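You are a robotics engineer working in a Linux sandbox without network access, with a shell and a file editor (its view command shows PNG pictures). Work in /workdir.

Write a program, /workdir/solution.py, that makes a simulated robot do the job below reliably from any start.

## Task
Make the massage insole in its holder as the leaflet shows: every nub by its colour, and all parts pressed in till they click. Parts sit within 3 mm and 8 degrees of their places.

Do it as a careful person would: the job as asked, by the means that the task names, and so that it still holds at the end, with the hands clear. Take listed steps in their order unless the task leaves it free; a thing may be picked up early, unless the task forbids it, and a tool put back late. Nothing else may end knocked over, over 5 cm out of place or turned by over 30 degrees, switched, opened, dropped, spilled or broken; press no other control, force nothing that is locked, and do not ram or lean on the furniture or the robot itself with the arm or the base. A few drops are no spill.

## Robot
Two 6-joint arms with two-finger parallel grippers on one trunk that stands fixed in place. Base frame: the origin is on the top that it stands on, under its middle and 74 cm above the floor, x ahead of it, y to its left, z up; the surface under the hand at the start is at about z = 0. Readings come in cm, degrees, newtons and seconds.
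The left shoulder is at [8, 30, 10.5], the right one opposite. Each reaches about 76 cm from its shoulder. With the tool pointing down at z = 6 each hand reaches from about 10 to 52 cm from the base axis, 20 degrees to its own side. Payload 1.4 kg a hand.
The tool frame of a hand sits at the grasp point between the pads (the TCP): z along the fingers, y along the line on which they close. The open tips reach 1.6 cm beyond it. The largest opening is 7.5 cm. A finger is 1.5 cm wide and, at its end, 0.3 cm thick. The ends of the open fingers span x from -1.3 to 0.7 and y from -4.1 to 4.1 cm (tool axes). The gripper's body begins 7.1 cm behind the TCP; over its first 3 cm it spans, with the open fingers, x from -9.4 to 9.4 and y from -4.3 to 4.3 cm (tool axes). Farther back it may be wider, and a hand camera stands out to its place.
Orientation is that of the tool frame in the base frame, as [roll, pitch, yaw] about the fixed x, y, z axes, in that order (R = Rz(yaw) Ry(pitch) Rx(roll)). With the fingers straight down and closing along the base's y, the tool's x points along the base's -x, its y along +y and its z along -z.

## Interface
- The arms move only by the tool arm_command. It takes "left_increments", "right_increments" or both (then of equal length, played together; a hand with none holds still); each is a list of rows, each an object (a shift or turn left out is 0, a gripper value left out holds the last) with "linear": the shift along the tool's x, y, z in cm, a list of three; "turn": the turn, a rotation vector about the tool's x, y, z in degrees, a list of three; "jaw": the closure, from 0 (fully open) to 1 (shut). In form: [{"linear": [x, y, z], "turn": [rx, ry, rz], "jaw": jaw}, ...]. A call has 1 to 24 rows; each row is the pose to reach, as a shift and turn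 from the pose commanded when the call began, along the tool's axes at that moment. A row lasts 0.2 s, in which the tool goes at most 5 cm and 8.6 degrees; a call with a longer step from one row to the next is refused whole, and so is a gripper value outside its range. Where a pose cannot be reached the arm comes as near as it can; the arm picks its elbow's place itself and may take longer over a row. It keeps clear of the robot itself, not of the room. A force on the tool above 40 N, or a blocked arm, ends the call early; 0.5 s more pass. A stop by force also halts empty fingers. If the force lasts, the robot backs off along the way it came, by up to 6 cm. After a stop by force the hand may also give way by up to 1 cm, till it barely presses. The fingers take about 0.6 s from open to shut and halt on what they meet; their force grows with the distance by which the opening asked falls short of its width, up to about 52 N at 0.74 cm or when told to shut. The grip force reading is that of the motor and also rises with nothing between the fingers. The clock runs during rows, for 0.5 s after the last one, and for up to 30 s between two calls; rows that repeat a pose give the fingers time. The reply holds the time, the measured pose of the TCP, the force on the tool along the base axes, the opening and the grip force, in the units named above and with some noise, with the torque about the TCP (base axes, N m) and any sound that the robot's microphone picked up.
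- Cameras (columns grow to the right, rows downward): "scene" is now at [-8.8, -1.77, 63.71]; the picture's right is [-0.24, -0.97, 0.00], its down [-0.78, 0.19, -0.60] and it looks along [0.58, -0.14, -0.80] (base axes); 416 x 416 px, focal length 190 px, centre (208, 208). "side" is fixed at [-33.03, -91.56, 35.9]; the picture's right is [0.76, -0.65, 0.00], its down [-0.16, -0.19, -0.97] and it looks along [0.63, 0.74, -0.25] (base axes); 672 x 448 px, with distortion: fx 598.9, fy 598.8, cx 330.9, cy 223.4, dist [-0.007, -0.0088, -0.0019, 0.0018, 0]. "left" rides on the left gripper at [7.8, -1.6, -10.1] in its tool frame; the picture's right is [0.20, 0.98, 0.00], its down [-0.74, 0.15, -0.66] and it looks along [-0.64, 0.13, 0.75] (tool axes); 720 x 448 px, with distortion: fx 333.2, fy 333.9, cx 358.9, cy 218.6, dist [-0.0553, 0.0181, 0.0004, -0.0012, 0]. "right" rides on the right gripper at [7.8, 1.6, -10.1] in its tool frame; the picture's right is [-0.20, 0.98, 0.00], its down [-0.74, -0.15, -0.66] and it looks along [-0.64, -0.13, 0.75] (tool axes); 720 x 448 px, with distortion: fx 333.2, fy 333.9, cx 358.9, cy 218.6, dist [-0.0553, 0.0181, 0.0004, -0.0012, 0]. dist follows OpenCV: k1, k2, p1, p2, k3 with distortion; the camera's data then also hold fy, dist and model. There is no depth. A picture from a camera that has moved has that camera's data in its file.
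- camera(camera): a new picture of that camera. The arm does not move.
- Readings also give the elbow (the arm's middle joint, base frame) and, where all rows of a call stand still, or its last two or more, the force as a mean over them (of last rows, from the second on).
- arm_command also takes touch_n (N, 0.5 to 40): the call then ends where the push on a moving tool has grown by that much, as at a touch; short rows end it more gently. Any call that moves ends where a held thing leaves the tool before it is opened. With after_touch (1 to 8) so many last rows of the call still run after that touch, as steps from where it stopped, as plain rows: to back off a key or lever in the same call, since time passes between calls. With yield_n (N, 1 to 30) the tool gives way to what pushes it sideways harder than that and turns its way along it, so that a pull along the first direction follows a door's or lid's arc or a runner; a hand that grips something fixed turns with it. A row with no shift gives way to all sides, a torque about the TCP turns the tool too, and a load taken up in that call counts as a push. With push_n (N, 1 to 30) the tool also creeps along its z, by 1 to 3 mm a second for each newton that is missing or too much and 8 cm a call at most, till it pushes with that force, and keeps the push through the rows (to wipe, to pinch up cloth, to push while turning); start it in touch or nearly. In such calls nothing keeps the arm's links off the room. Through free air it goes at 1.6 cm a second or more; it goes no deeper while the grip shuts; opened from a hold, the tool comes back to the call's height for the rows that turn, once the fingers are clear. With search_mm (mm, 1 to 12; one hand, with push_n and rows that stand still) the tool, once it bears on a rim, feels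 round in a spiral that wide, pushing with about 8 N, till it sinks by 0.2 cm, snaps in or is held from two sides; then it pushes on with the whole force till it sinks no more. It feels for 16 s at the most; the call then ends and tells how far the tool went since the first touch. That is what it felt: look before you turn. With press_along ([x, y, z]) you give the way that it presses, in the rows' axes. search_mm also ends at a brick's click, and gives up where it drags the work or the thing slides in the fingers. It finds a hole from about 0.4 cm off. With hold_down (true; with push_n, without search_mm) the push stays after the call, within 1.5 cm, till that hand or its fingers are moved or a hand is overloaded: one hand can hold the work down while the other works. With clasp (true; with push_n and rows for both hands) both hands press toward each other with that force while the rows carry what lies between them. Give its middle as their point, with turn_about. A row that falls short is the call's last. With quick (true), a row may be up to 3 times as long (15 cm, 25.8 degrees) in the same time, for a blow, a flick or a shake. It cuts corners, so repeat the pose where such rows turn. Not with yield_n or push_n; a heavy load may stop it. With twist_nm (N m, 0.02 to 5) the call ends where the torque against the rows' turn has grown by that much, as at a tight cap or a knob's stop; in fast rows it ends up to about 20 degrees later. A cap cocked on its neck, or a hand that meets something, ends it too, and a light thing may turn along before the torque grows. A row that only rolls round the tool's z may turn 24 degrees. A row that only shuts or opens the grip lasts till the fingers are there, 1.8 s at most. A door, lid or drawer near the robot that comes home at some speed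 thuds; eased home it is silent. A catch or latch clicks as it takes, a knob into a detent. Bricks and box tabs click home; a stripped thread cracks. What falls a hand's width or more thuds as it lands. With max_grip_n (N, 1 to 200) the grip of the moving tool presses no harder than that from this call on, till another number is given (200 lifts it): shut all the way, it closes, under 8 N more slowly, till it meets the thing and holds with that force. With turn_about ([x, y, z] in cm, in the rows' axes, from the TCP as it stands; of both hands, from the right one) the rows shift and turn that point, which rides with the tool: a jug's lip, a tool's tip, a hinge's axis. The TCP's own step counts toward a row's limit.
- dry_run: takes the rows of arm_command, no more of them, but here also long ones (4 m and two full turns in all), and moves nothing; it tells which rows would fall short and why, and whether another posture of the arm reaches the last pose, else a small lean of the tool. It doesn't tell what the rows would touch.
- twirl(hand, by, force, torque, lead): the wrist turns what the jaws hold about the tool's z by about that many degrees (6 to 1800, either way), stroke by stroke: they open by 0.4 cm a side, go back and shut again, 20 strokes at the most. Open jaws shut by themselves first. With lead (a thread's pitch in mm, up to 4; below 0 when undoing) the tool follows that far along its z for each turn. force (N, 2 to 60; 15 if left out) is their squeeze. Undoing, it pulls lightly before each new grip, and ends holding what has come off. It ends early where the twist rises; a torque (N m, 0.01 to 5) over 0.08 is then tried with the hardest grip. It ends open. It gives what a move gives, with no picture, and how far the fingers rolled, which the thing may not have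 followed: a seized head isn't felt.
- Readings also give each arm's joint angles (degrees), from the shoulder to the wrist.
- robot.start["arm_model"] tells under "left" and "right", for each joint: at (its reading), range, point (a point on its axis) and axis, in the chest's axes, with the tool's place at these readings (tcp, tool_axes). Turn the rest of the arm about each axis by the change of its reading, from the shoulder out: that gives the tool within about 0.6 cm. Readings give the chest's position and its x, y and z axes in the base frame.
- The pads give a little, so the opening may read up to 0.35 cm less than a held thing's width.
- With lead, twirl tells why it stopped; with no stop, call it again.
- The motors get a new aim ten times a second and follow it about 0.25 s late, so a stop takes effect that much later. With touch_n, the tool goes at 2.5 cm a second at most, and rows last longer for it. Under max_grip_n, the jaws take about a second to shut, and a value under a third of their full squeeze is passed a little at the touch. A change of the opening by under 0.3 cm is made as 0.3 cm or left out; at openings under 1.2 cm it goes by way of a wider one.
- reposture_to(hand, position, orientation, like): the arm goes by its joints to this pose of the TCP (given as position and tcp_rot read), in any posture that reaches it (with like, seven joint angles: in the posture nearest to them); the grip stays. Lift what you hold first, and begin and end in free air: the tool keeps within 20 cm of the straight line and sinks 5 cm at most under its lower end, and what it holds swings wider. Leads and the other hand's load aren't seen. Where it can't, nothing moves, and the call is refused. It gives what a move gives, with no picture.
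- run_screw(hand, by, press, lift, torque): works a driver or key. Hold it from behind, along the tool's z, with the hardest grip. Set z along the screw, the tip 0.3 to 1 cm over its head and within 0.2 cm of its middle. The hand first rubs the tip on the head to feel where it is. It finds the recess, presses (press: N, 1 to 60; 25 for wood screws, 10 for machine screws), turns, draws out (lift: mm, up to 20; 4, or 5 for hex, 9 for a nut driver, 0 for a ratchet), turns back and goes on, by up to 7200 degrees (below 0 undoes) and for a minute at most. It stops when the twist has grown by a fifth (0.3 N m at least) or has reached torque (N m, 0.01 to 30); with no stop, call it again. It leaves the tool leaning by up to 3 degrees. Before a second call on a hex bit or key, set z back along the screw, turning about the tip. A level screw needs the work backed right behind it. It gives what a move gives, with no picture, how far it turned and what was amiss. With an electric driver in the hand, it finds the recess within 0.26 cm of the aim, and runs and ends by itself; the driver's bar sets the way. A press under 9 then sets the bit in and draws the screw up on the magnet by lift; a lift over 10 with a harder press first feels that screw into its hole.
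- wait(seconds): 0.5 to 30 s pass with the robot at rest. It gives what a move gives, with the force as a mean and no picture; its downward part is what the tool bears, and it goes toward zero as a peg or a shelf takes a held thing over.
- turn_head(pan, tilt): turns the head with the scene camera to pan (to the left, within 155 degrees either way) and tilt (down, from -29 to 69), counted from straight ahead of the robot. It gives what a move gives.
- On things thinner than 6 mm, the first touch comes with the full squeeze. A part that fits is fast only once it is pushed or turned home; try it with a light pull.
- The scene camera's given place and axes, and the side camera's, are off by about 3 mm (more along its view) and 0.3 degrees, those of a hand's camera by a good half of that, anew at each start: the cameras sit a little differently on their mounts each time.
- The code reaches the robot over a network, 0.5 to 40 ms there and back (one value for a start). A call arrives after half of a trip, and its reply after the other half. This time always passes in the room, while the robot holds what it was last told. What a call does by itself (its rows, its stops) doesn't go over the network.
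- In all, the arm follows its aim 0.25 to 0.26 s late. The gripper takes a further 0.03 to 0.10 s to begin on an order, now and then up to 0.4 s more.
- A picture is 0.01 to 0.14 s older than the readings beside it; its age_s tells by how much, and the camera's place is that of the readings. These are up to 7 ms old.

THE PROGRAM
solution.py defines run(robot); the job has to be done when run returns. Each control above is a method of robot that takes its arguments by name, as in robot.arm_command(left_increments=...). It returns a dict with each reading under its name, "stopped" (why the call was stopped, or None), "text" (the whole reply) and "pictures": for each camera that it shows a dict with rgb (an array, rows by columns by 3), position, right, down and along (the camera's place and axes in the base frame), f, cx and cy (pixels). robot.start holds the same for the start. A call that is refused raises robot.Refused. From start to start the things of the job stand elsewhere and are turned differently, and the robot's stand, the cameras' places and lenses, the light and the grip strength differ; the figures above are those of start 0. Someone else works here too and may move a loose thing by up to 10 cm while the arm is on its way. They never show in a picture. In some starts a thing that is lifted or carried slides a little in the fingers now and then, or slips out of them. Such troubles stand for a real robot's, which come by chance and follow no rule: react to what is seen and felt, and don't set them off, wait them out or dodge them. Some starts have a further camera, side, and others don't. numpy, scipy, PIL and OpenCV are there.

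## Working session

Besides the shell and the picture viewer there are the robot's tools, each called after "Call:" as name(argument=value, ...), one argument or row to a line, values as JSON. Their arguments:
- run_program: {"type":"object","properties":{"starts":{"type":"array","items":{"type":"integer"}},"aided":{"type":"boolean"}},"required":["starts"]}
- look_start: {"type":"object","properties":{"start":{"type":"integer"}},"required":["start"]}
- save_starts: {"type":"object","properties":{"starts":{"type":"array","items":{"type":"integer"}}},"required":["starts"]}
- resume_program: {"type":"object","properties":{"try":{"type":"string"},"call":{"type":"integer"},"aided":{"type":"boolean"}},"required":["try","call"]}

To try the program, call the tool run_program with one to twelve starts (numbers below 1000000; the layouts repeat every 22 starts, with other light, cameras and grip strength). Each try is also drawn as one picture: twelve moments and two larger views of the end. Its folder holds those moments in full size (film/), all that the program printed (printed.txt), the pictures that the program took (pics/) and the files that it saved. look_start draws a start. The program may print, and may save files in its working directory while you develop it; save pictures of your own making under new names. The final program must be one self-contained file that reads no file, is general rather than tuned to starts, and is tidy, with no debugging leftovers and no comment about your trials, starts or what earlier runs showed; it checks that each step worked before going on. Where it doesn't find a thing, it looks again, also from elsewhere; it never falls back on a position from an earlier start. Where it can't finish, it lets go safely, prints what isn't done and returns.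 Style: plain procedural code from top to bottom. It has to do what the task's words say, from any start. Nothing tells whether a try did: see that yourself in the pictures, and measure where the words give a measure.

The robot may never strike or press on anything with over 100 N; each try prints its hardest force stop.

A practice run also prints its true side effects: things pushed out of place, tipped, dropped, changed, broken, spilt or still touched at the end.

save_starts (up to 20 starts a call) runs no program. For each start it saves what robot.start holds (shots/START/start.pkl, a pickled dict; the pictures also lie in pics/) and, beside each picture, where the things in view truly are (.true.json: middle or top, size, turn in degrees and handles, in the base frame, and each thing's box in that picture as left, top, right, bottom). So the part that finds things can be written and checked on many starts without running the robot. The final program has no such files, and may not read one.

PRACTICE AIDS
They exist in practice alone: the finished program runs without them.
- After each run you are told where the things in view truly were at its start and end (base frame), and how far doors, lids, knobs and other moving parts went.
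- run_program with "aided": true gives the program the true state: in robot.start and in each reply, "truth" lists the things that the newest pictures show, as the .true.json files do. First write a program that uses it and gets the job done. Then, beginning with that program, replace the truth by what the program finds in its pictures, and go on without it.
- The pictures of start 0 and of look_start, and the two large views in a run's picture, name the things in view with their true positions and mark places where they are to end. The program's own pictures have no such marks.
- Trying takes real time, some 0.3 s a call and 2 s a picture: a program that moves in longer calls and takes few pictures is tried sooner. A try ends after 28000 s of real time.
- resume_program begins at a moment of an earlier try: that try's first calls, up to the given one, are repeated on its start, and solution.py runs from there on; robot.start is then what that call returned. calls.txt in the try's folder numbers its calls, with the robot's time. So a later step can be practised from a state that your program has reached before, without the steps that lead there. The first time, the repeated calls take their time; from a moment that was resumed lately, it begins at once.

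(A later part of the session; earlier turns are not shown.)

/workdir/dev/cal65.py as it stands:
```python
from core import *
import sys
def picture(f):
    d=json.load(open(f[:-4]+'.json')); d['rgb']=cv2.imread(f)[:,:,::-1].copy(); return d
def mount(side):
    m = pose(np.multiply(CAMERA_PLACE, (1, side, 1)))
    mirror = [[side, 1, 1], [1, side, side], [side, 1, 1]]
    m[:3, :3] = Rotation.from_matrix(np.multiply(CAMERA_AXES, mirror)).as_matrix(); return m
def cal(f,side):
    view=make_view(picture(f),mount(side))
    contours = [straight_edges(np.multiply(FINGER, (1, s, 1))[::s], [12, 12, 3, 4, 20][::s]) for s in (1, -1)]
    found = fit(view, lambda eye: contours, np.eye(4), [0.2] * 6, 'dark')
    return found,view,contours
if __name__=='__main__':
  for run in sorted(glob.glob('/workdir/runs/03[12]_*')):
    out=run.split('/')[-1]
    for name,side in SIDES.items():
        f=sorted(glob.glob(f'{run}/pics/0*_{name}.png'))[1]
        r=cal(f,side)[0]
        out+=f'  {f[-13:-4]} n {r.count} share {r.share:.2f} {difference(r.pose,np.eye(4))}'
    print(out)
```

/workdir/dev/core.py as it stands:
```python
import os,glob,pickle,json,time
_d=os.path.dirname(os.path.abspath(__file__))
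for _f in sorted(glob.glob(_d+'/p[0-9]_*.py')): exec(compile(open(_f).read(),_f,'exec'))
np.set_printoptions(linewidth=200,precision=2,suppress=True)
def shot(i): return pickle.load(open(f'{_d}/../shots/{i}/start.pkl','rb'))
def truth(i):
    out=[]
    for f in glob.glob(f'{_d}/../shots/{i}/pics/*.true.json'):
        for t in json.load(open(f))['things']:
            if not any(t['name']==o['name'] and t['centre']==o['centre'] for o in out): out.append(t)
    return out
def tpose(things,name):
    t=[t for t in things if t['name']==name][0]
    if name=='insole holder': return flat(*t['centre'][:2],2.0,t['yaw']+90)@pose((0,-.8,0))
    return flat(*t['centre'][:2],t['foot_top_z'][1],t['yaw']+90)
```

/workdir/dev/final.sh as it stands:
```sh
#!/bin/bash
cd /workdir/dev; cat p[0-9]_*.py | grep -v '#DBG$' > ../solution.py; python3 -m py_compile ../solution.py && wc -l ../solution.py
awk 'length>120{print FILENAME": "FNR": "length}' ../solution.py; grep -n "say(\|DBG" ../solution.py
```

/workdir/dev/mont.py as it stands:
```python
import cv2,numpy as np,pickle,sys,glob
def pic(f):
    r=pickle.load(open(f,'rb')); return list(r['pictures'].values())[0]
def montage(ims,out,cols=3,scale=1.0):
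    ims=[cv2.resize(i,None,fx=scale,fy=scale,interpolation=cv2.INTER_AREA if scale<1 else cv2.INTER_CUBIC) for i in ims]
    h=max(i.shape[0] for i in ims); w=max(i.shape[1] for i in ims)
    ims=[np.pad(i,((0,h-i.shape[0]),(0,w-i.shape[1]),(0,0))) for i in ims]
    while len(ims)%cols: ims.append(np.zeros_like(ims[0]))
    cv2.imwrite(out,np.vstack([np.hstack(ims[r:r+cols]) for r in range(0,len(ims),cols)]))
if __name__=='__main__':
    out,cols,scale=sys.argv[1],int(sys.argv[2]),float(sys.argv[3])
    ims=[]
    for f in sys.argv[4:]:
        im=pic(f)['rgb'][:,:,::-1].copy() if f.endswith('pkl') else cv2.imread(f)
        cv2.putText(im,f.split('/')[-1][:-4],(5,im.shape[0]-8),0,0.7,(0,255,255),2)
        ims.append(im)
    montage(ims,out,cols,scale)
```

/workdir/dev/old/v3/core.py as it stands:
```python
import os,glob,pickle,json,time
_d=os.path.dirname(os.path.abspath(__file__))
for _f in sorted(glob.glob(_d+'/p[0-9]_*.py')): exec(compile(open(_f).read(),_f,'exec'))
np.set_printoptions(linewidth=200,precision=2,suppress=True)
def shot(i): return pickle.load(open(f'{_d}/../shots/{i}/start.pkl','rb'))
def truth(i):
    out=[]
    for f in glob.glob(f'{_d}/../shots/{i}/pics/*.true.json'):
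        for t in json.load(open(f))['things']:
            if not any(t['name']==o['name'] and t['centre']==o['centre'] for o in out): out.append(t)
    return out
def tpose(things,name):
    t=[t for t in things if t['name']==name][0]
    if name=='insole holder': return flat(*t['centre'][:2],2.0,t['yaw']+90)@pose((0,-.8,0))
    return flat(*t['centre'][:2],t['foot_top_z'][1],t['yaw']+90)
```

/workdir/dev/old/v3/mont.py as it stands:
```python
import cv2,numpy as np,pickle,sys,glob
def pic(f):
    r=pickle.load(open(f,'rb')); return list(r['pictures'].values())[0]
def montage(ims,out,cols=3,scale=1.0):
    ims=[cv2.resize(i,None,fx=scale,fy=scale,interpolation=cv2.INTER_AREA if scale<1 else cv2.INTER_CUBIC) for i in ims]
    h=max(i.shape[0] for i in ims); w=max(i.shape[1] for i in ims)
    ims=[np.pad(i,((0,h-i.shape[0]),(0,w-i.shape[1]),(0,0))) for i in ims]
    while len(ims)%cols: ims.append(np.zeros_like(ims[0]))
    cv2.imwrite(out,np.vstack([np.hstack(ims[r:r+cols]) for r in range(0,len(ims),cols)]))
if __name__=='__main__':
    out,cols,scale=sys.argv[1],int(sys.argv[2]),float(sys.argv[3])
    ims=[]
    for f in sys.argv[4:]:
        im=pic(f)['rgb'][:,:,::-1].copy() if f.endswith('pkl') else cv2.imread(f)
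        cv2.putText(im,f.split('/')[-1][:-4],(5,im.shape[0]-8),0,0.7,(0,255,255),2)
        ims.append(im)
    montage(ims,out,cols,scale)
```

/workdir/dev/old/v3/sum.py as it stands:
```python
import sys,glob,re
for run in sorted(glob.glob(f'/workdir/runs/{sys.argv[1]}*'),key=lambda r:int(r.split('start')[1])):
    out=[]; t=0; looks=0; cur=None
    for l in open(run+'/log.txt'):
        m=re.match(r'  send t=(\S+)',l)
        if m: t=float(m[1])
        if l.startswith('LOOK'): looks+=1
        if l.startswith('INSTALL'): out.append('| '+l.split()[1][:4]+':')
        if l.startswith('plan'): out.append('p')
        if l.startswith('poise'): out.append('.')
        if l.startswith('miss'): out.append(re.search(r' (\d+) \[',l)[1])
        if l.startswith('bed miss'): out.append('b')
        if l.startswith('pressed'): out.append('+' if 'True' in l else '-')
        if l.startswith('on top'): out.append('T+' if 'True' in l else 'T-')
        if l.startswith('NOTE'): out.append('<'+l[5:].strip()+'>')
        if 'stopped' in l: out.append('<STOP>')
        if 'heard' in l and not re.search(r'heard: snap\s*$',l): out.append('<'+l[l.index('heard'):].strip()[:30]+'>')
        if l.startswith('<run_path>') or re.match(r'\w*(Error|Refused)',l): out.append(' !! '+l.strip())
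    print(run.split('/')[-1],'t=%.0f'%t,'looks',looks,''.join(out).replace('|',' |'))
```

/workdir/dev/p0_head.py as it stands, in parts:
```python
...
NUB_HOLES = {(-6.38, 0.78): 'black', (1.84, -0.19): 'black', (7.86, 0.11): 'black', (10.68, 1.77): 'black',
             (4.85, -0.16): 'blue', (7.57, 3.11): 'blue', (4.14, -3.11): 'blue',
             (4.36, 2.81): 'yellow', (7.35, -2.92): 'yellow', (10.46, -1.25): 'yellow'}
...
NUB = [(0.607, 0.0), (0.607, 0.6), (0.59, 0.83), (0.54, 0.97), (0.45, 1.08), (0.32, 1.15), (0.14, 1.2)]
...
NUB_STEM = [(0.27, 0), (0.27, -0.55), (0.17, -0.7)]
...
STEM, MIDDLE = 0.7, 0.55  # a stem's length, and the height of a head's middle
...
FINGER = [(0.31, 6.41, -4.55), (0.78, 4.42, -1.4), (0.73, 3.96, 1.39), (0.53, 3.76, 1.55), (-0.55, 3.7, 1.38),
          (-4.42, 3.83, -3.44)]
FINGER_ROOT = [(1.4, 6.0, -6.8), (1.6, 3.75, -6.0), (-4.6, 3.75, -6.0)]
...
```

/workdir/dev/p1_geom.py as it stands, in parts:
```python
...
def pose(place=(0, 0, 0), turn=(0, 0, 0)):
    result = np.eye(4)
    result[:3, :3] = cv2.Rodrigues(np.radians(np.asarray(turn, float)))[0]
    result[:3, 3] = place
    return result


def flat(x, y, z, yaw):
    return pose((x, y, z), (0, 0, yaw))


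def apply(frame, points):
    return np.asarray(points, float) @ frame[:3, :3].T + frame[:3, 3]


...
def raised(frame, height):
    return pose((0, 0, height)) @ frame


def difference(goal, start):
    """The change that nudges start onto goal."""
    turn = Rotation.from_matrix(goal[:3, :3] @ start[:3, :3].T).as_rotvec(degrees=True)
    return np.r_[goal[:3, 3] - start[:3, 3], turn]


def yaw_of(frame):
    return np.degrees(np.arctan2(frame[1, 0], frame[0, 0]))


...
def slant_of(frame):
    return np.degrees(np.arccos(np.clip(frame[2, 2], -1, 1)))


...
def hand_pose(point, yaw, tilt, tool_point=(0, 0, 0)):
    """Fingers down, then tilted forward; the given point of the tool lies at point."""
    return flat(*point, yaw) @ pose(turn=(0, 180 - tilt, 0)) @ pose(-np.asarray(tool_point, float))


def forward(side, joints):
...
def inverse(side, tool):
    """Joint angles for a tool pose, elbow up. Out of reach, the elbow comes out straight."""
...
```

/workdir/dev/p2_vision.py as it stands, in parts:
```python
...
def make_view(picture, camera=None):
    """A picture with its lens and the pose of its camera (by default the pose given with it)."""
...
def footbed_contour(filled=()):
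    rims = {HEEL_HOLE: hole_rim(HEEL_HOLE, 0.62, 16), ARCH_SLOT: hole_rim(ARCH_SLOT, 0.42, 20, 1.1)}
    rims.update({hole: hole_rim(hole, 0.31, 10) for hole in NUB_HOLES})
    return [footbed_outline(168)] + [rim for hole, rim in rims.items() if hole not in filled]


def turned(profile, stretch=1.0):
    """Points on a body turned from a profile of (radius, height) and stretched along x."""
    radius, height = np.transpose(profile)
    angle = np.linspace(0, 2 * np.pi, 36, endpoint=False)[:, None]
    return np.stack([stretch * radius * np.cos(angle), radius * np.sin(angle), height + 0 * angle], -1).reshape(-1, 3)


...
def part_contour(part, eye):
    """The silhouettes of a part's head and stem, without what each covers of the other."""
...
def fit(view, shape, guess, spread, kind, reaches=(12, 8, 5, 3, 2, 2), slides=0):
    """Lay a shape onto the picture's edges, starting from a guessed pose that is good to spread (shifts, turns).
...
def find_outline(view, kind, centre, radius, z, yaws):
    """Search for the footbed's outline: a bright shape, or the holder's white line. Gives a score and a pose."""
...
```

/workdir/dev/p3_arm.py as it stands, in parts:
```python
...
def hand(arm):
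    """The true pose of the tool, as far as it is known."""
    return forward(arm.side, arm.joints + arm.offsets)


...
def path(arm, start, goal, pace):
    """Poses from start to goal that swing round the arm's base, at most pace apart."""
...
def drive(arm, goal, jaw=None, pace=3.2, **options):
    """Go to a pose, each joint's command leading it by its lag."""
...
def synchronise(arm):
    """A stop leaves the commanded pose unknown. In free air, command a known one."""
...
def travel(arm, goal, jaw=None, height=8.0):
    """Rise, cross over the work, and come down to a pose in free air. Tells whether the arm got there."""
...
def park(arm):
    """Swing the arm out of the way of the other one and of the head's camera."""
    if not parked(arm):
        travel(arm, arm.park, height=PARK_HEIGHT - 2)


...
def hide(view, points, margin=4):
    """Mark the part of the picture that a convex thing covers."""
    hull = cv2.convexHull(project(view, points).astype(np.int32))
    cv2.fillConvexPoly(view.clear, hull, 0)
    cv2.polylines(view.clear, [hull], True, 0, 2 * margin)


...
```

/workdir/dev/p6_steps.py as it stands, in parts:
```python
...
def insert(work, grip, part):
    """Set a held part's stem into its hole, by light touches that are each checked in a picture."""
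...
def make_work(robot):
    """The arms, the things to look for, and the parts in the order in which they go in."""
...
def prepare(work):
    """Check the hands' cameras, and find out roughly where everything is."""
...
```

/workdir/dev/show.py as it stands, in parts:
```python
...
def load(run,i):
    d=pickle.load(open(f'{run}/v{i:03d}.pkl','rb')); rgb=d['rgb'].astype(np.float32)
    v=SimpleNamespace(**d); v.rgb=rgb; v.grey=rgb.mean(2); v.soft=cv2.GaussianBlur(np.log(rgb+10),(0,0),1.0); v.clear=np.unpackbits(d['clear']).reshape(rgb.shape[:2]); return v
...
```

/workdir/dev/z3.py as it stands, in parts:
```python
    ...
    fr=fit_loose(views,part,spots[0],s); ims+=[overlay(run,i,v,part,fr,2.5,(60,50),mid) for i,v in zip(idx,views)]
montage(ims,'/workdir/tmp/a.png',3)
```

```bash
cd /workdir/dev; grep -n "^miss\|^held\|^INSTALL" ../runs/032_start65/log.txt | cut -c1-200 | tail -32; grep learn ../runs/032_start65/log.txt | grep right | awk 'NR%6==1' | cut -c1-150
cd /workdir/runs; python3 - <<'E'
import cv2,sys,glob
sys.path.insert(0,'/workdir/dev')
from mont import montage
ims=[]
for n in [30,34,40,42,46,50,56,59,212,214,218,224,230,238,242,247,253,259,266,271,278,288,292,297]:
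    im=cv2.imread(f'031_start65/pics/{n:03d}_right.png')[40:240,220:500].copy()
    cv2.putText(im,str(n),(5,im.shape[0]-8),0,0.6,(0,255,255),2); ims.append(im)
montage(ims,'/workdir/tmp/a.png',6)
E
```

```text
338:INSTALL black nub
352:held [-0.04  0.06  1.86] wanted [0.1  0.   1.82]
361:miss black nub 0 [-0.36 -0.49 -1.78 -1.48  3.61  0.17] in tool [ 0.64 -0.3   1.74] held [-0.05 -0.02  1.85]
372:miss black nub 1 [ 0.02 -0.02  0.57  0.59  0.1  -0.17] in tool [-0.   -0.03 -0.57] held [-0.04 -0.02  1.85]
378:INSTALL black nub
390:held [ 0.06 -0.05  1.78] wanted [0.1  0.   1.82]
399:miss black nub 0 [-0.17 -0.31 -1.54 -1.82  3.4   0.03] in tool [ 0.38 -0.22  1.51] held [ 0.06 -0.01  1.77]
408:miss black nub 1 [ 0.03  0.    0.66 -0.23  0.83 -0.19] in tool [-0.04 -0.01 -0.66] held [ 0.06 -0.02  1.78]
414:INSTALL blue nub
431:held [0.03 0.1  1.77] wanted [0.1  0.   1.82]
440:miss blue nub 0 [-0.67  0.06 -1.58 -1.72  4.06  0.13] in tool [0.71 0.32 1.53] held [ 0.03 -0.02  1.78]
451:miss blue nub 1 [-0.02  0.01  0.59 -0.83  0.16 -0.05] in tool [ 0.01  0.03 -0.59] held [ 0.03 -0.02  1.8 ]
457:INSTALL blue nub
469:held [ 0.07 -0.1   1.82] wanted [0.1  0.   1.82]
479:miss blue nub 0 [-0.14 -0.43 -1.56 -1.81  3.6   0.04] in tool [ 0.42 -0.34  1.53] held [ 0.06 -0.01  1.82]
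490:miss blue nub 1 [ 0.05  0.03  0.51  0.43  1.06 -0.31] in tool [-0.06  0.   -0.51] held [ 0.07 -0.01  1.82]
496:INSTALL blue nub
513:held [0.12 0.06 1.68] wanted [ 0.1  -0.    1.82]
523:miss blue nub 0 [-1.21 -0.17 -1.52 -1.38  4.47  0.05] in tool [1.28 0.37 1.43] held [ 0.08 -0.01  1.66]
538:miss blue nub 1 [-0.01  0.03  0.6  -0.29 -0.97 -0.35] in tool [ 0.01  0.04 -0.6 ] held [ 0.07 -0.01  1.68]
544:INSTALL yellow nub
558:held [-0.01 -0.05  1.76] wanted [ 0.1  -0.    1.82]
567:miss yellow nub 0 [ 0.04 -0.04 -1.63 -2.23  4.02  0.17] in tool [ 0.12 -0.04  1.63] held [-0.03 -0.01  1.77]
580:miss yellow nub 1 [ 0.02 -0.03  0.53 -1.08  1.53  0.11] in tool [-0.01 -0.04 -0.53] held [-0.03 -0.01  1.77]
586:INSTALL yellow nub
600:held [ 0.13 -0.11  1.82] wanted [0.1  0.   1.82]
610:miss yellow nub 0 [-1.01 -0.45 -1.62 -1.87  4.08  0.39] in tool [1.22 0.02 1.54] held [ 0.15 -0.03  1.83]
625:miss yellow nub 1 [-0.04  0.01  0.71 -0.38 -0.79 -0.06] in tool [ 0.05  0.03 -0.71] held [ 0.14 -0.03  1.84]
631:INSTALL yellow nub
648:held [0.03 0.01 1.84] wanted [0.1  0.   1.82]
657:miss yellow nub 0 [-0.35 -0.39 -1.81 -1.07  4.17 -0.31] in tool [ 0.63 -0.18  1.77] held [-0.01 -0.02  1.82]
670:miss yellow nub 1 [-0.01 -0.02  0.59  0.67  0.89 -0.36] in tool [ 0.01 -0.02 -0.59] held [-0.01 -0.01  1.82]
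  learn right [-0.   -0.09 -0.13  1.81  0.48 -0.05] left over z -0.01 slant 0.31
  learn right [-0.01  0.9  -0.64  1.16  0.41 -3.62] left over z -0.02 slant 0.91
  learn right [-0.02  0.51 -0.38  1.02  0.32 -4.87] left over z -0.05 slant 0.01
  learn right [-0.02  0.07  0.02  0.93  0.26 -4.79] left over z -0.07 slant 0.26
  learn right [-0.02  0.01  0.24  0.98  0.02 -4.85] left over z 0.06 slant 0.41
  learn right [-0.02 -0.06  0.26  1.05 -0.05 -5.29] left over z -0.04 slant 0.37
  learn right [-0.02 -0.36  0.66  0.88 -0.04 -5.4 ] left over z -0.01 slant 0.58
  learn right [-0.02 -0.47  0.7   0.85 -0.02 -5.66] left over z 0.01 slant 0.09
  learn right [-0.02 -0.44  0.65  0.79  0.26 -5.62] left over z -0.01 slant 0.18
```

View /workdir/tmp/a.png

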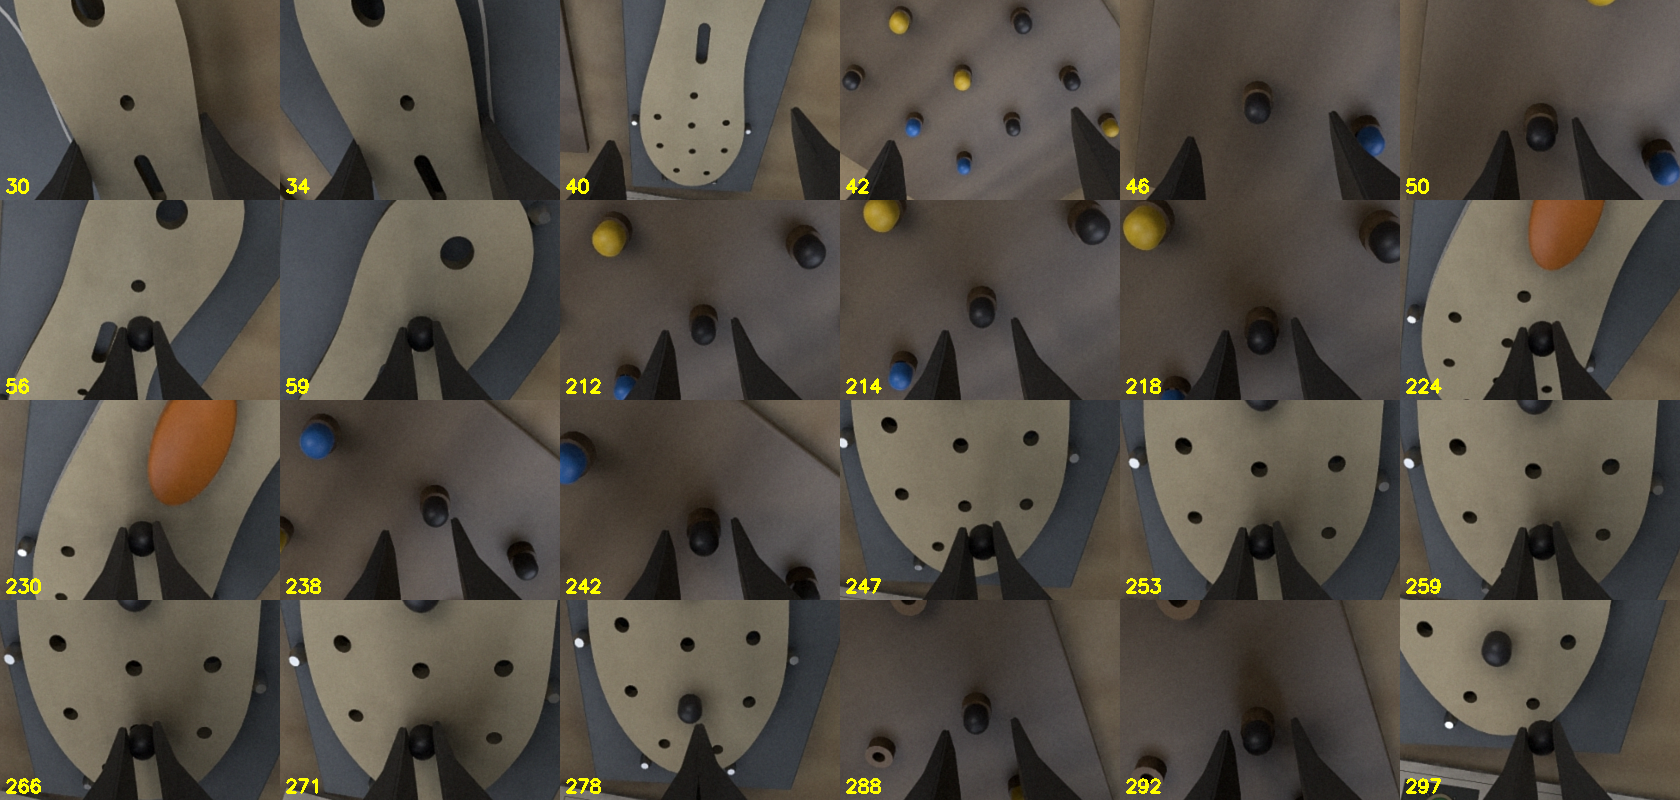

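```bash
cd /workdir/dev; cat > rep65.py <<'E'
from cal65 import *
run='/workdir/runs/031_start65'
found,_,_=cal(run+'/pics/007_right.png',-1)
M=np.linalg.inv(found.pose)@mount(-1)
offs=np.array([-0.02,-0.3,0.6,0.9,0,-5.4])
bed0=flat(30.7,-18.8,2.8,6)
body,stem=turned(NUB),turned(NUB_STEM)
part=SimpleNamespace(body=body,stem=stem)
holes=list(NUB_HOLES)
for hole,col,ns in [(0,'black',[56,59]),(1,'black',[224,230]),(2,'black',[247,253,259,266,271]),(4,'blue',[351,355,362,368,374]),(5,'blue',[404,410,416,421,428]),(6,'blue',[453,459,466,471,476])]:
  for n in ns:
    p=picture(f'{run}/pics/{n:03d}_right.png')
    tool=make_view(p).camera@np.linalg.inv(mount(-1))
    j=inverse(-1,tool); H=forward(-1,j+offs)
    v=make_view(p,H@M)
    finger = np.array(FINGER + FINGER_ROOT) - (0, (7.5 - 1.0) / 2, 0)
    for s in (1,-1): hide(v,apply(H,finger*(1,s,1)))
    v.clear[335:,80:640]=0
    loc=copy(v); loc.camera=M
    g=pose((0.05,0,1.8),(0,180,0))
    f=fit(loc,lambda eye:part_contour(part,eye),g,[.1,.05,.1,.3,.3,.3],col,(12,8,5,3,2,2))
    hide(loc,apply(f.pose,np.vstack([body,stem])),7)
    guess=find_outline(v,'bright',bed0[:2,3],4,2.8,6+np.arange(-8,9,2))[1]
    b=fit(v,lambda eye:footbed_contour(),guess,[1,1,1,3,3,3],'bright',(22,14,10,6,4,2,2))
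    tip=H@f.pose@pose((0,0,-STEM)); miss=difference(b.pose@pose((*holes[hole],0)),tip)
    print(n,'j',j,'held',f.pose[:3,3],'%.2f'%f.share,'bed',b.pose[:3,3],'%.1f %.1f n%d %.2f'%(yaw_of(b.pose),slant_of(b.pose),b.count,b.share),'miss',miss[:5])
  print()
E
python3 rep65.py
```

```text
56 j [ 32.26  -6.96 122.99  56.08  88.85  -2.99] held [ 0.18 -0.01  1.88] 1.00 bed [ 30.46 -18.6    2.7 ] 10.7 0.3 n145 1.00 miss [-0.62 -0.44 -1.57 -3.02  6.39]
59 j [ 32.36  -1.29 123.42  55.84  88.76  -3.29] held [ 0.18 -0.01  1.88] 1.00 bed [ 30.39 -18.6    2.63] 10.6 0.7 n126 1.00 miss [ 0.06 -0.01  0.51 -1.13  1.07]

224 j [ 26.09  10.14 105.62  58.9   89.43  -9.43] held [-0.03 -0.01  1.82] 1.00 bed [ 30.59 -19.18   2.63] 9.5 0.2 n111 0.80 miss [ 0.1  -0.9  -1.77 -1.21  4.21]
230 j [ 27.03  13.77 107.04  57.21  93.13  -7.55] held [-0.02 -0.02  1.81] 1.00 bed [ 30.41 -19.11   2.81] 10.5 3.9 n87 0.80 miss [ 0.1  -0.02  0.57  6.09  3.78]

247 j [21.84 23.21 88.65 63.78 89.98  2.37] held [-0.12  0.02  1.7 ] 1.00 bed [ 30.57 -19.65   2.66] 9.6 0.2 n128 0.96 miss [ 0.28 -0.83 -1.91 -0.63  3.2 ]
253 j [22.9  25.55 90.   62.52 93.66  3.47] held [-0.11  0.02  1.69] 1.00 bed [ 30.44 -19.46   2.69] 9.9 0.5 n108 0.94 miss [ 0.34  0.02 -0.08  3.55  2.14]
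259 j [24.02 24.45 91.48 61.17 95.    4.28] held [-0.1   0.01  1.68] 1.00 bed [ 30.41 -19.43   2.72] 9.8 0.6 n106 0.91 miss [ 0.46 -0.21 -0.1   4.48  3.61]
266 j [24.82 23.63 92.62 59.78 96.83  5.05] held [-0.08 -0.01  1.66] 0.77 bed [ 30.41 -19.44   2.75] 9.8 0.7 n107 0.91 miss [ 0.32 -0.18 -0.11  5.78  5.31]
271 j [25.66 23.54 94.17 58.02 99.83  5.83] held [-0.11 -0.    1.68] 1.00 bed [ 30.29 -19.56   2.79] 10.3 0.9 n107 0.92 miss [-0.01  0.13  0.41  8.38  6.83]

351 j [22.69 18.71 99.18 59.72 90.19  2.16] held [-0.03 -0.    1.85] 1.00 bed [ 30.28 -19.33   2.63] 10.4 0.5 n92 0.82 miss [ 0.4  -0.25 -0.05  0.16  1.58]
355 j [ 23.64  18.02 100.    58.8   92.53   3.19] held [-0.03  0.    1.84] 1.00 bed [ 30.28 -19.34   2.68] 10.5 0.6 n93 0.81 miss [ 0.27 -0.11 -0.03  2.05  3.18]
362 j [ 24.48  16.99 101.36  57.76  94.28   3.6 ] held [-0.03 -0.    1.84] 1.00 bed [ 30.28 -19.33   2.68] 10.4 0.7 n94 0.81 miss [ 0.37  0.04 -0.04  3.41  4.48]
368 j [ 25.43  16.39 102.18  56.93  96.65   4.89] held [-0.02  0.    1.84] 1.00 bed [ 30.25 -19.33   2.72] 10.4 0.8 n92 0.81 miss [ 0.26  0.2  -0.04  5.37  5.94]
374 j [ 26.49  16.52 103.07  55.29  98.59   5.79] held [-0.03 -0.01  1.85] 1.00 bed [ 30.19 -19.31   2.75] 10.3 0.8 n94 0.82 miss [-0.05  0.09  0.4   6.81  7.27]

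404 j [25.74 23.76 87.99 63.57 89.5   5.48] held [-0.06 -0.    1.73] 1.00 bed [ 30.58 -19.56   2.65] 10.3 0.3 n109 0.80 miss [ 0.26 -0.37 -1.8  -1.35  3.3 ]
410 j [26.58 25.88 89.24 61.95 91.7   6.67] held [-0.06 -0.    1.73] 1.00 bed [ 30.52 -19.48   2.65] 10.3 0.6 n101 0.80 miss [ 0.29 -0.1  -0.08  1.28  2.69]
416 j [27.69 24.86 90.67 60.9  93.79  7.42] held [-0.06 -0.01  1.75] 1.00 bed [ 30.47 -19.47   2.66] 10.3 0.6 n103 0.82 miss [ 0.39 -0.04 -0.07  2.94  4.12]
421 j [28.7  24.06 91.76 59.4  95.87  8.35] held [-0.03 -0.03  1.71] 1.00 bed [ 30.51 -19.47   2.71] 10.2 0.7 n103 0.80 miss [ 0.25 -0.13 -0.09  4.26  6.15]
428 j [29.79 23.89 93.14 57.67 99.02  9.2 ] held [-0.07 -0.    1.75] 1.00 bed [ 30.49 -19.47   2.78] 10.3 0.7 n99 0.79 miss [-0.03  0.08  0.4   6.75  7.89]

453 j [ 17.11  13.5  101.47  59.68  89.22  -3.37] held [-0.04  0.02  1.81] 1.00 bed [ 30.07 -19.35   2.69] 10.3 0.2 n81 0.63 miss [-0.43 -0.23 -1.75 -1.3   4.06]
459 j [ 17.99  16.25 102.58  59.38  90.12  -2.41] held [-0.05  0.02  1.84] 1.00 bed [ 29.92 -19.27   2.4 ] 9.3 3.7 n67 0.60 miss [ 0.24 -0.2  -0.35  3.68  0.64]
466 j [ 18.89  15.14 103.85  58.12  91.59  -1.65] held [-0.04  0.02  1.83] 1.00 bed [ 29.88 -19.29   2.33] 9.1 4.6 n73 0.64 miss [ 0.2  -0.26 -0.49  5.84  2.2 ]
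471 j [ 19.9   14.23 104.94  56.73  93.83  -0.82] held [-0.02  0.    1.81] 1.00 bed [ 30.02 -19.33   2.68] 10.3 0.9 n77 0.66 miss [ 0.2  -0.09 -0.09  3.78  4.36]
476 j [ 20.74  14.08 106.3   54.86  96.06  -0.15] held [-0.04  0.01  1.82] 1.00 bed [ 30.   -19.37   2.78] 10.4 1.0 n72 0.64 miss [-0.02  0.07  0.46  5.21  5.89]
```

```bash
cd /workdir/dev; cat > rep65b.py <<'E'
from cal65 import *
run='/workdir/runs/031_start65'
for f in sorted(glob.glob(run+'/pics/*_left.png'))[2:]:
    tool=make_view(picture(f)).camera@np.linalg.inv(mount(1))
    print(f[-12:],inverse(1,tool),tool[:3,3])
E
python3 rep65b.py; grep -l "left the tool" ../runs/*/log.txt; cat build.sh; sed -n 1,40p ex13.py
```

```text
072_left.png [63.61 42.04 41.39 77.61 90.11  0.62] [ 26.86 -12.07  14.76]
075_left.png [ 30.44 -17.56 110.69  81.64  88.71   2.84] [20.04 21.07 16.05]
079_left.png [ 19.58 -14.87 131.07  63.27  67.9  -87.92] [24.05 21.32  6.16]
081_left.png [ 20.6  -12.58 135.18  57.18  67.88 -86.98] [23.95 20.96  3.7 ]
088_left.png [ 70.82  45.37  53.68  62.02  75.23 -39.45] [ 21.19 -18.23   7.17]
095_left.png [ 70.87  47.57  53.89  61.86  74.45 -40.5 ] [ 20.94 -18.17   5.24]
103_left.png [72.95 46.95 48.76 64.11 90.6   5.2 ] [ 20.56 -18.27   8.03]
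112_left.png [18.62  6.87 88.51 80.17 88.78  2.73] [31.96 20.66 16.15]
116_left.png [  9.15   6.95 111.29  57.24  62.56 -78.07] [35.61 21.4   6.29]
118_left.png [  9.45   9.18 114.78  51.11  62.81 -77.36] [35.96 21.24  3.74]
127_left.png [47.82 22.29 69.44 77.65 99.92 47.55] [31.41  1.42 15.76]
130_left.png [ 38.29  26.15  62.65  83.22  82.19 -40.47] [36.23  6.88 16.26]
132_left.png [41.86 24.1  66.63 79.3  89.    2.66] [33.36  4.83 15.91]
136_left.png [33.6  38.9  60.35 81.27 89.13 37.99] [37.71  5.38  9.12]
138_left.png [ 41.86  38.88  60.24  81.19  89.11 -33.92] [37.21  5.    9.1 ]
140_left.png [37.71 34.03 67.46 73.96 89.26  1.86] [37.02  5.56  9.13]
143_left.png [  49.84   21.13   98.6    57.24  102.84 -111.81] [36.73  5.44  5.64]
145_left.png [  50.14   21.49   97.2    57.63  103.01 -112.92] [37.01  4.82  6.08]
153_left.png [ 64.3   54.75  38.26  66.06  82.07 -16.97] [ 28.07 -18.17   6.52]
159_left.png [ 64.21  54.65  39.43  64.84  81.59 -17.97] [ 28.14 -18.3    6.11]
166_left.png [ 64.26  54.64  39.46  65.12  82.81 -18.25] [ 28.39 -18.05   6.06]
171_left.png [ 64.15  54.19  40.4   63.88  81.8  -17.84] [ 28.29 -18.34   6.1 ]
176_left.png [ 64.21  54.17  40.41  63.69  82.07 -17.8 ] [ 28.34 -18.4    6.13]
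183_left.png [ 64.41  53.79  41.27  63.16  82.42 -17.94] [ 28.25 -18.39   6.06]
189_left.png [ 64.2   53.23  42.04  63.53  81.41 -17.5 ] [ 27.97 -18.09   6.13]
191_left.png [ 64.4   55.66  34.8   67.58  82.21 -17.84] [ 28.28 -18.58   7.35]
195_left.png [ 64.34  57.02  34.81  67.71  81.93 -17.74] [ 28.19 -18.46   6.13]
200_left.png [ 64.31  56.54  36.86  66.87  82.31 -18.15] [ 28.21 -18.13   5.57]
../runs/017_start8/log.txt
../runs/029_start0/log.txt
../runs/029_start20/log.txt
#!/bin/bash
# build.sh [extra files...]: the parts, then the extra files
cd /workdir/dev; cat p[0-9]_*.py "$@" > ../solution.py; python3 -m py_compile ../solution.py && wc -l ../solution.py


# staged drops
_insert, _dropped, _rng = insert, set(), [None]
_WHICH = range(1, 13)
def insert(work, grip, part):
    k = [p is part for p in work.parts].index(True)
    arm, robot = grip.arm, work.robot
    if _rng[0] is None: _rng[0] = np.random.default_rng(int(abs(robot.start['left_position'][0]) * 100) + 5)
    rng = _rng[0]
    if k in _dropped or (k not in (2, 3) and rng.random() < .75):
        _dropped.add(k)
        return _insert(work, grip, part)
    _dropped.add(k)
    goal = where(arm, work.bed) @ grip.seat @ np.linalg.inv(grip.held)
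    arm.load = 0
    mode = rng.choice(['hover', 'transit', 'low'], p=[.3, .5, .2])
    if mode == 'transit':
        drive(arm, raised(hand(arm), 8 - hand(arm)[2, 3]))
        frames = path(arm, hand(arm), raised(goal, 8 - goal[2, 3]), 3.2)
        cut = int(rng.integers(1, len(frames) - 1))
        back, rows = np.linalg.inv(forward(arm.side, arm.aim)), []
        for i, f in enumerate(frames[:cut + 2]):
            arm.aim = inverse(arm.side, f) - arm.offsets
            step = difference(back @ forward(arm.side, arm.aim), np.eye(4))
            rows.append({'linear': step[:3].tolist(), 'turn': step[3:].tolist()} | ({'jaw': jaw_for(arm.gap + .45)} if i >= cut else {}))
        read(arm, robot.arm_command(**{arm.name + '_increments': rows}))
    else:
        bring(work, arm, pose((*rng.normal(0, .2, 2), 2.3 if mode == 'hover' else 1.3)) @ goal)
        set_jaw(arm, arm.gap + .45)
    say('NOTE staged', mode)
    arm.aim, arm.synced = arm.joints, False
    raise Lost(hand(arm)[:3, 3])


_misplacement, _forced = misplacement, [False]
def misplacement(work, arm, part):
    m = _misplacement(work, arm, part)
    if work.parts[-1].seated and not _forced[0]:
        _forced[0] = True
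```

```bash
cd /workdir/dev; for r in 017_start8 029_start0 029_start20; do echo == $r; grep -n "left the tool" ../runs/$r/log.txt | cut -c1-400; done; python3 sum.py 017_start8 | sed 's/\.//g' | cut -c1-600; cat > slack.py <<'E'
import re,glob,sys,numpy as np
np.set_printoptions(linewidth=200,precision=2,suppress=True)
rows=[]
for f in glob.glob('/workdir/runs/02[5]_*/log.txt')+glob.glob('/workdir/runs/032_*/log.txt'):
    for l in open(f):
        m=re.match(r'  send t=(\S+) (\w+) (\d+) (\S+) (.*?) at \[(.*?)\] slack \[(.*?)\]',l)
        if m:
            at=np.array(m[6].split(),float); s=np.array(m[7].split(),float)
            if at[2]>7: rows.append(s)
rows=np.array(rows); print(len(rows))
for q in (0,0.1,1,10,50,90,99,99.9,100): print(q,np.percentile(rows,q,axis=0))
E
python3 slack.py; cat ../runs/0[23]*/log.txt | grep "^  send" | sed 's/.* gap [0-9.]* [0-9.]* *//' | sed 's/[0-9.-]\+/N/g' | cut -c1-160 | sort | uniq -c | sort -rn | head -30
```

```text
== 017_start8
321:  send t=233.8 right 7 None  at [42.72  8.45  6.15] slack [0. 0. 0. 0. 0. 0.] F [1.4, 1.0, 1.4] gap 0.0 10.6 stopped in row 1 (right hand): the held thing left the tool; the commanded pose is now the measured one stopped in row 1 (right hand): the held thing left the tool; the commanded pose is now the measured one
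== 029_start0
308:  send t=279.7 left 17 None  at [38.46  5.72  8.07] slack [0. 0. 0. 0. 0. 0.] F [0.5, -0.8, 0.2] gap 0.0 39.9 stopped in row 7 (left hand): the held thing left the tool; the commanded pose is now the measured one stopped in row 7 (left hand): the held thing left the tool; the commanded pose is now the measured one
== 029_start20
387:  send t=351.8 left 4 1.0 {'max_grip_n': 35} at [37.55 15.9   2.66] slack [0. 0. 0. 0. 0. 0.] F [3.0, 0.3, 2.0] gap 0.0 14.7 stopped in row 3 (left hand): the held thing left the tool; the commanded pose is now the measured one stopped in row 3 (left hand): the held thing left the tool; the commanded pose is now the measured one
420:  send t=402.9 left 4 1.0 {'max_grip_n': 35} at [38.15 13.99  2.72] slack [0. 0. 0. 0. 0. 0.] F [-2.2, 0.1, 1.4] gap 1.66 24.9 stopped in row 4 (left hand): the held thing left the tool; the commanded pose is now the measured one stopped in row 4 (left hand): the held thing left the tool; the commanded pose is now the measured one
017_start8 t=385 looks 62 ppbbbb | blac:pp01+ | heel:pp01<heard: pop>+ | arch:pp01+ | blac:p0123+ | blac:p01+ | blac:p0<STOP>12345012345012345012345 !! <run_path>Trouble: the black nub does not go into its hole
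954
0 [-0.73 -2.03 -5.52 -2.85 -0.85 -1.09]
0.1 [-0.72 -1.84 -3.48 -1.5  -0.76 -0.89]
1 [-0.61 -1.37 -2.13 -0.86 -0.63 -0.72]
10 [-0.34 -0.93 -1.13 -0.41 -0.4  -0.46]
50 [ 0.02 -0.4  -0.43  0.27 -0.    0.01]
90 [0.32 0.95 0.63 0.73 0.36 0.42]
99 [0.57 1.52 1.18 1.26 0.59 0.73]
99.9 [0.88 2.09 2.1  2.2  0.78 0.87]
100 [0.95 3.59 4.96 3.05 0.84 1.11]
  19111 
    636 heard: snap
    213 stops so far: N, the hardest at N N
     48 the left forearm leant on something, up to N N
     16 heard: pop
     15 right hand out of reach, approached as far as the arm can: row N (row N: the arm would meet the other arm; short by N cm and N degrees)
     14 the right forearm leant on something, up to N N
      7 right hand out of reach, approached as far as the arm can: row N (row N: the arm would meet the robot's body; short by N cm and N degrees)
      6 left hand out of reach, approached as far as the arm can: row N (row N: the arm would meet the robot's body; short by N cm and N degrees)
      6 left hand out of reach, approached as far as the arm can: row N (row N: joint N at its end (N is at the shoulder); short by N cm and N degrees)
      5 right hand out of reach, approached as far as the arm can: row N (row N: joint N at its end (N is at the shoulder); short by N cm and N degrees)
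      3 stopped in row N (left hand): the held thing left the tool; the commanded pose is now the measured one stopped in row N (left hand): the held thing left the too
      3 heard: pop, pop
      2 left hand out of reach, approached as far as the arm can: row N (row N: the arm would meet the other arm; short by N cm and N degrees)
      2 heard: snap, snap
      2 heard: snap | stops so far: N, the hardest at N N
      1 stopped in row N (right hand): the force on the tool passed its limit at N N (the readings are from after the stop); the commanded pose is now the measured one 
      1 heard: pop, pop, pop
```

```bash
cd /workdir/dev; grep -c "leant" ../runs/0[23]*/log.txt | grep -v ":0"; grep rep ../runs/032_start65/calls.txt; grep -n "^plan arch\|^plan heel" ../runs/032_start65/log.txt | cut -c1-200; awk '/INSTALL arch/,/pressed/' ../runs/032_start65/log.txt | grep "send\|miss" | cut -c1-170 | tail -16; python3 - <<'E'
import pickle,glob,numpy as np
np.set_printoptions(linewidth=200,precision=2,suppress=True)
for f in sorted(glob.glob('/workdir/runs/032_start65/v*.pkl')):
    d=pickle.load(open(f,'rb'))
    if d['name']=='left': print(f[-8:],d['joints'],d['hand'][:3,3])
E
```

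```text
../runs/024_start8/log.txt:62
1 0.8 s reposture_to
5 5.5 s reposture_to
145 211.3 s reposture_to
159:plan heel cushion upright left score 10.8 tilt 21 joints [ 23.23 -15.54 137.37  49.57  70.77 -65.31] [72.87 47.41 55.58 56.17 87.38 -6.84]
167:plan heel cushion upright left score 10.9 tilt 21 joints [ 22.81  -9.46 132.55  59.65  69.17 -97.7 ] [ 70.85  50.16  50.19  63.76  76.09 -40.16]
171:plan heel cushion upright left score 10.9 tilt 21 joints [ 19.81 -11.11 133.89  60.16  69.2  -98.22] [ 70.85  50.16  50.19  63.76  76.09 -40.16]
246:plan arch support upright left score 11.0 tilt 27 joints [ 10.83   9.91 113.87  50.76  63.52 -77.88] [ 63.63  48.46  54.91  51.16  80.75 -18.65]
251:plan arch support upright left score 11.0 tilt 27 joints [  9.26   9.26 114.6   51.71  63.34 -80.22] [ 63.63  48.46  54.91  51.16  80.75 -18.65]
  send t=184.7 left 4 None  at [36.25 21.23  3.27] slack [ 0.1   0.63  0.46 -0.27  0.41  0.41] F [0.0, 1.7, 2.2] gap 6.9 0.1  
  send t=186.1 left 4 1.0 {'max_grip_n': 35} at [36.3  21.23  3.24] slack [ 0.04  0.12  0.15  0.08  0.11 -0.09] F [-1.5, 0.9, -0.5] gap 4.32 33.1  
  send t=187.4 left 4 None  at [36.28 21.3   6.65] slack [ 0.14 -0.78 -0.44  0.22  0.09  0.01] F [-2.9, -0.3, -3.5] gap 4.3 32.8  
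  send t=188.1 left 1 None  at [36.22 21.27  7.91] slack [ 0.09 -0.45 -0.84  0.62  0.11 -0.  ] F [-3.1, 0.8, -2.9] gap 4.3 32.6  
  send t=192.1 left 17 None  at [ 28.69 -18.59   7.15] slack [ 0.29  0.64 -0.59  0.29  0.55  0.5 ] F [-3.0, 5.9, -1.9] gap 4.3 32.8  
miss arch support 0 [-0.14  0.28 -1.83  2.23  1.4   0.82] in tool [ 1.15 -0.15  1.45] held [0.39 0.01 1.98]
  send t=194.4 left 8 None  at [ 28.71 -18.3    5.85] slack [ 0.17  0.54 -0.39  0.59  0.37  0.25] F [-4.4, 7.5, -2.4] gap 4.3 32.8  
  send t=196.2 left 6 None  at [ 28.51 -18.44   5.82] slack [ 0.09  0.32 -0.07  0.    0.55  0.59] F [-2.5, 6.1, -1.4] gap 4.3 32.7  
  send t=197.9 left 6 None  at [ 28.48 -18.33   5.78] slack [-0.01  0.31 -0.05 -0.01  0.28  0.25] F [0.5, -0.3, -0.4] gap 4.3 33.0  
  send t=199.6 left 6 None  at [ 28.69 -18.32   5.78] slack [0.05 0.22 0.07 0.07 0.19 0.62] F [0.6, 0.9, -0.3] gap 4.3 33.1  
  send t=201.6 left 7 None  at [ 28.71 -18.13   4.71] slack [0.13 2.13 0.88 2.25 0.43 0.04] F [-3.7, 4.6, 3.6] gap 4.3 32.2  
miss arch support 1 [ 0.06 -0.12  0.54 -0.46  0.02 -0.45] in tool [-0.35  0.05 -0.42] held [ 0.41 -0.01  1.96]
  send t=203.8 left 8 None  at [ 28.55 -17.88   4.17] slack [-0.16  7.77  5.52  8.24  1.29  0.31] F [-1.8, 2.7, 20.6] gap 4.3 32.7  heard: snap
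  send t=204.9 left 3 None  at [ 28.61 -18.28   4.8 ] slack [-0.05  0.21  0.79  0.11  0.2  -0.2 ] F [-1.9, 5.0, -1.4] gap 4.3 32.2  
  send t=207.0 left 1 0.32  at [ 28.66 -18.27   4.84] slack [ 0.01  0.3   0.69  0.22  0.21 -0.25] F [0.0, -0.8, -0.8] gap 5.1 0.1  
  send t=208.5 left 5 None  at [ 28.7  -18.27   7.98] slack [ 0.01  0.89 -0.81  0.65  0.12 -0.19] F [-2.6, 5.8, -1.8] gap 5.1 0.1  
v018.pkl [63.77 42.57 41.21 77.33 90.32  0.64] [ 26.88 -12.29  14.45]
v019.pkl [ 30.4  -16.95 110.51  81.59  88.92   2.6 ] [20.57 21.34 15.73]
v020.pkl [ 19.81 -12.78 129.82  65.99  68.1  -97.34] [24.31 21.53  5.75]
v021.pkl [ 20.76 -10.46 133.59  60.07  68.   -96.06] [24.25 21.18  3.4 ]
v022.pkl [ 70.84  46.02  52.    63.14  75.3  -39.36] [ 21.66 -18.36   6.89]
v023.pkl [ 70.72  47.77  52.49  64.19  73.07 -48.93] [ 21.51 -18.27   5.09]
v024.pkl [ 70.7   47.81  52.41  63.15  74.   -40.81] [ 21.4  -18.32   5.17]
v025.pkl [ 70.71  48.11  53.04  63.16  72.95 -47.88] [ 21.48 -18.4    4.63]
v026.pkl [72.76 46.84 48.87 63.86 90.5   4.83] [ 21.15 -18.3    7.56]
v027.pkl [18.79  6.93 88.56 79.97 89.    2.59] [32.41 20.9  15.71]
v028.pkl [  9.36   7.79 110.9   57.34  62.62 -78.36] [36.03 21.51  5.61]
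v029.pkl [  9.91   9.4  114.61  51.12  62.88 -77.28] [36.25 21.23  3.27]
v030.pkl [ 63.66  44.78  55.4   51.61  79.95 -17.14] [ 28.69 -18.59   7.15]
v031.pkl [ 63.48  47.35  55.62  51.89  80.28 -16.63] [ 28.71 -18.13   4.71]
```

```bash
cd /workdir/dev; mkdir -p old/v8; cp p*.py old/v8/; cat > ex14.py <<'E'


def run(robot):
    work = make_work(robot)
    left, right = work.arms
    prepare(work)
    goal = hand_pose((33, -15, 12), 20, 0)
    def visit(label):
        travel(right, goal, height=17)
        print(label, 'slack', right.aim - right.joints, 'miss', difference(goal, hand(right)))
        park(right)
    visit('before')
    visit('before')
    reply = drive(left, raised(left.park, -6), touch_n=0.5)
    print(reply['stopped'])
    park(left); travel(left, left.park, height=17)
    visit('after stop of the other arm')
    right.synced = False; synchronise(right)
    visit('after synchronising')
E
./build.sh tail.py ex14.py
```

```text
1520 ../solution.py
```

Call:
run_program(
  starts=[65],
)

```text
start 65: the program ran to its end; ended at 49 s after 30 calls; force stops 0; side effects: none; picture: runs/033_start65/film.png
truly, at the start (base frame, cm): insole holder middle [30.6, -18.0, 1.5], turned -84.0 degrees; moulded footbed middle [31.1, 7.7, 2.1], turned -90.0 degrees; heel cushion middle [24.0, 20.5, 1.9], turned -90.0 degrees; arch support middle [36.0, 20.5, 2.1], turned -90.0 degrees; black massage nub middle [25.6, -34.7, 2.1], turned -84.0 degrees; yellow massage nub middle [37.5, -33.3, 2.1], turned -84.0 degrees; blue massage nub middle [19.6, -35.3, 2.1], turned -84.0 degrees; black massage nub middle [32.2, -40.0, 2.1], turned -84.0 degrees; yellow massage nub middle [26.3, -40.6, 2.1], turned -84.0 degrees; yellow massage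 nub middle [20.3, -41.3, 2.1], turned -84.0 degrees; blue massage nub middle [32.9, -45.9, 2.1], turned -84.0 degrees; blue massage nub middle [26.9, -46.6, 2.1], turned -84.0 degrees; black massage nub middle [21.0, -47.2, 2.1], turned -84.0 degrees; black massage nub middle [31.6, -34.0, 2.1], turned -84.0 degrees; footbed board middle [31.0, 13.5, 0.9], turned -90.0 degrees; work t-shirt middle [30.2, 48.2, 4.8], its own corners (two of the hem, then the upper outer ends) [[31.1, 38.8, 0.8], [28.3, 49.2, 0.6], [43.1, 40.1, 1.6], [24.3, 41.3, 0.5]], the middle of its top edge [33.5, 59.2, 0.8], 12% lying open
truly, at the end (base frame, cm): insole holder middle [30.6, -18.0, 1.5], turned -84.0 degrees; moulded footbed middle [31.1, 7.7, 2.1], turned -90.0 degrees; heel cushion middle [24.0, 20.5, 1.9], turned -90.0 degrees; arch support middle [36.0, 20.5, 2.1], turned -90.0 degrees; black massage nub middle [25.6, -34.7, 2.1], turned -84.0 degrees; yellow massage nub middle [37.5, -33.3, 2.1], turned -84.0 degrees; blue massage nub middle [19.6, -35.3, 2.1], turned -84.0 degrees; black massage nub middle [32.2, -40.0, 2.1], turned -84.0 degrees; yellow massage nub middle [26.3, -40.6, 2.1], turned -84.0 degrees; yellow massage nub middle [20.3, -41.3, 2.1], turned -84.0 degrees; blue massage nub middle [32.9, -45.9, 2.1], turned -84.0 degrees; blue massage nub middle [26.9, -46.6, 2.1], turned -84.0 degrees; black massage nub middle [21.0, -47.2, 2.1], turned -84.0 degrees; black massage nub middle [31.6, -34.0, 2.1], turned -84.0 degrees; work t-shirt middle [30.2, 48.2, 4.8], its own corners (two of the hem, then the upper outer ends) [[31.1, 38.8, 0.8], [28.3, 49.2, 0.6], [43.1, 40.1, 1.6], [24.3, 41.3, 0.5]], the middle of its top edge [33.5, 59.2, 0.8], 12%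 lying open; laundry tub middle [32.5, 49.0, 4.3], turned 0.0 degrees
before slack [ 0.04  0.77  0.29 -0.1   0.2   0.34] miss [ 0.02 -0.06 -0.01  0.05  0.44 -0.2 ]
before slack [ 0.27  0.33  0.91 -0.57  0.34  0.37] miss [-0.09 -0.02 -0.05  0.06  0.13  0.  ]
stopped in row 1 (left hand): the force on the tool changed by as much as was asked; the commanded pose now lies on the row's line, as far along as the tool got
after stop of the other arm slack [ 0.54  0.15  1.03 -0.72  0.97  0.44] miss [-0.07 -0.04 -0.02 -0.4  -0.36  0.2 ]
after synchronising slack [ 0.19  0.75  0.21 -0.11  0.11  0.29] miss [0.   0.05 0.03 0.18 0.38 0.  ]
```

```bash
cat /workdir/runs/033_start65/printed.txt
```

```text
before slack [ 0.04  0.77  0.29 -0.1   0.2   0.34] miss [ 0.02 -0.06 -0.01  0.05  0.44 -0.2 ]
before slack [ 0.27  0.33  0.91 -0.57  0.34  0.37] miss [-0.09 -0.02 -0.05  0.06  0.13  0.  ]
stopped in row 1 (left hand): the force on the tool changed by as much as was asked; the commanded pose now lies on the row's line, as far along as the tool got
after stop of the other arm slack [ 0.54  0.15  1.03 -0.72  0.97  0.44] miss [-0.07 -0.04 -0.02 -0.4  -0.36  0.2 ]
after synchronising slack [ 0.19  0.75  0.21 -0.11  0.11  0.29] miss [0.   0.05 0.03 0.18 0.38 0.  ]
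```

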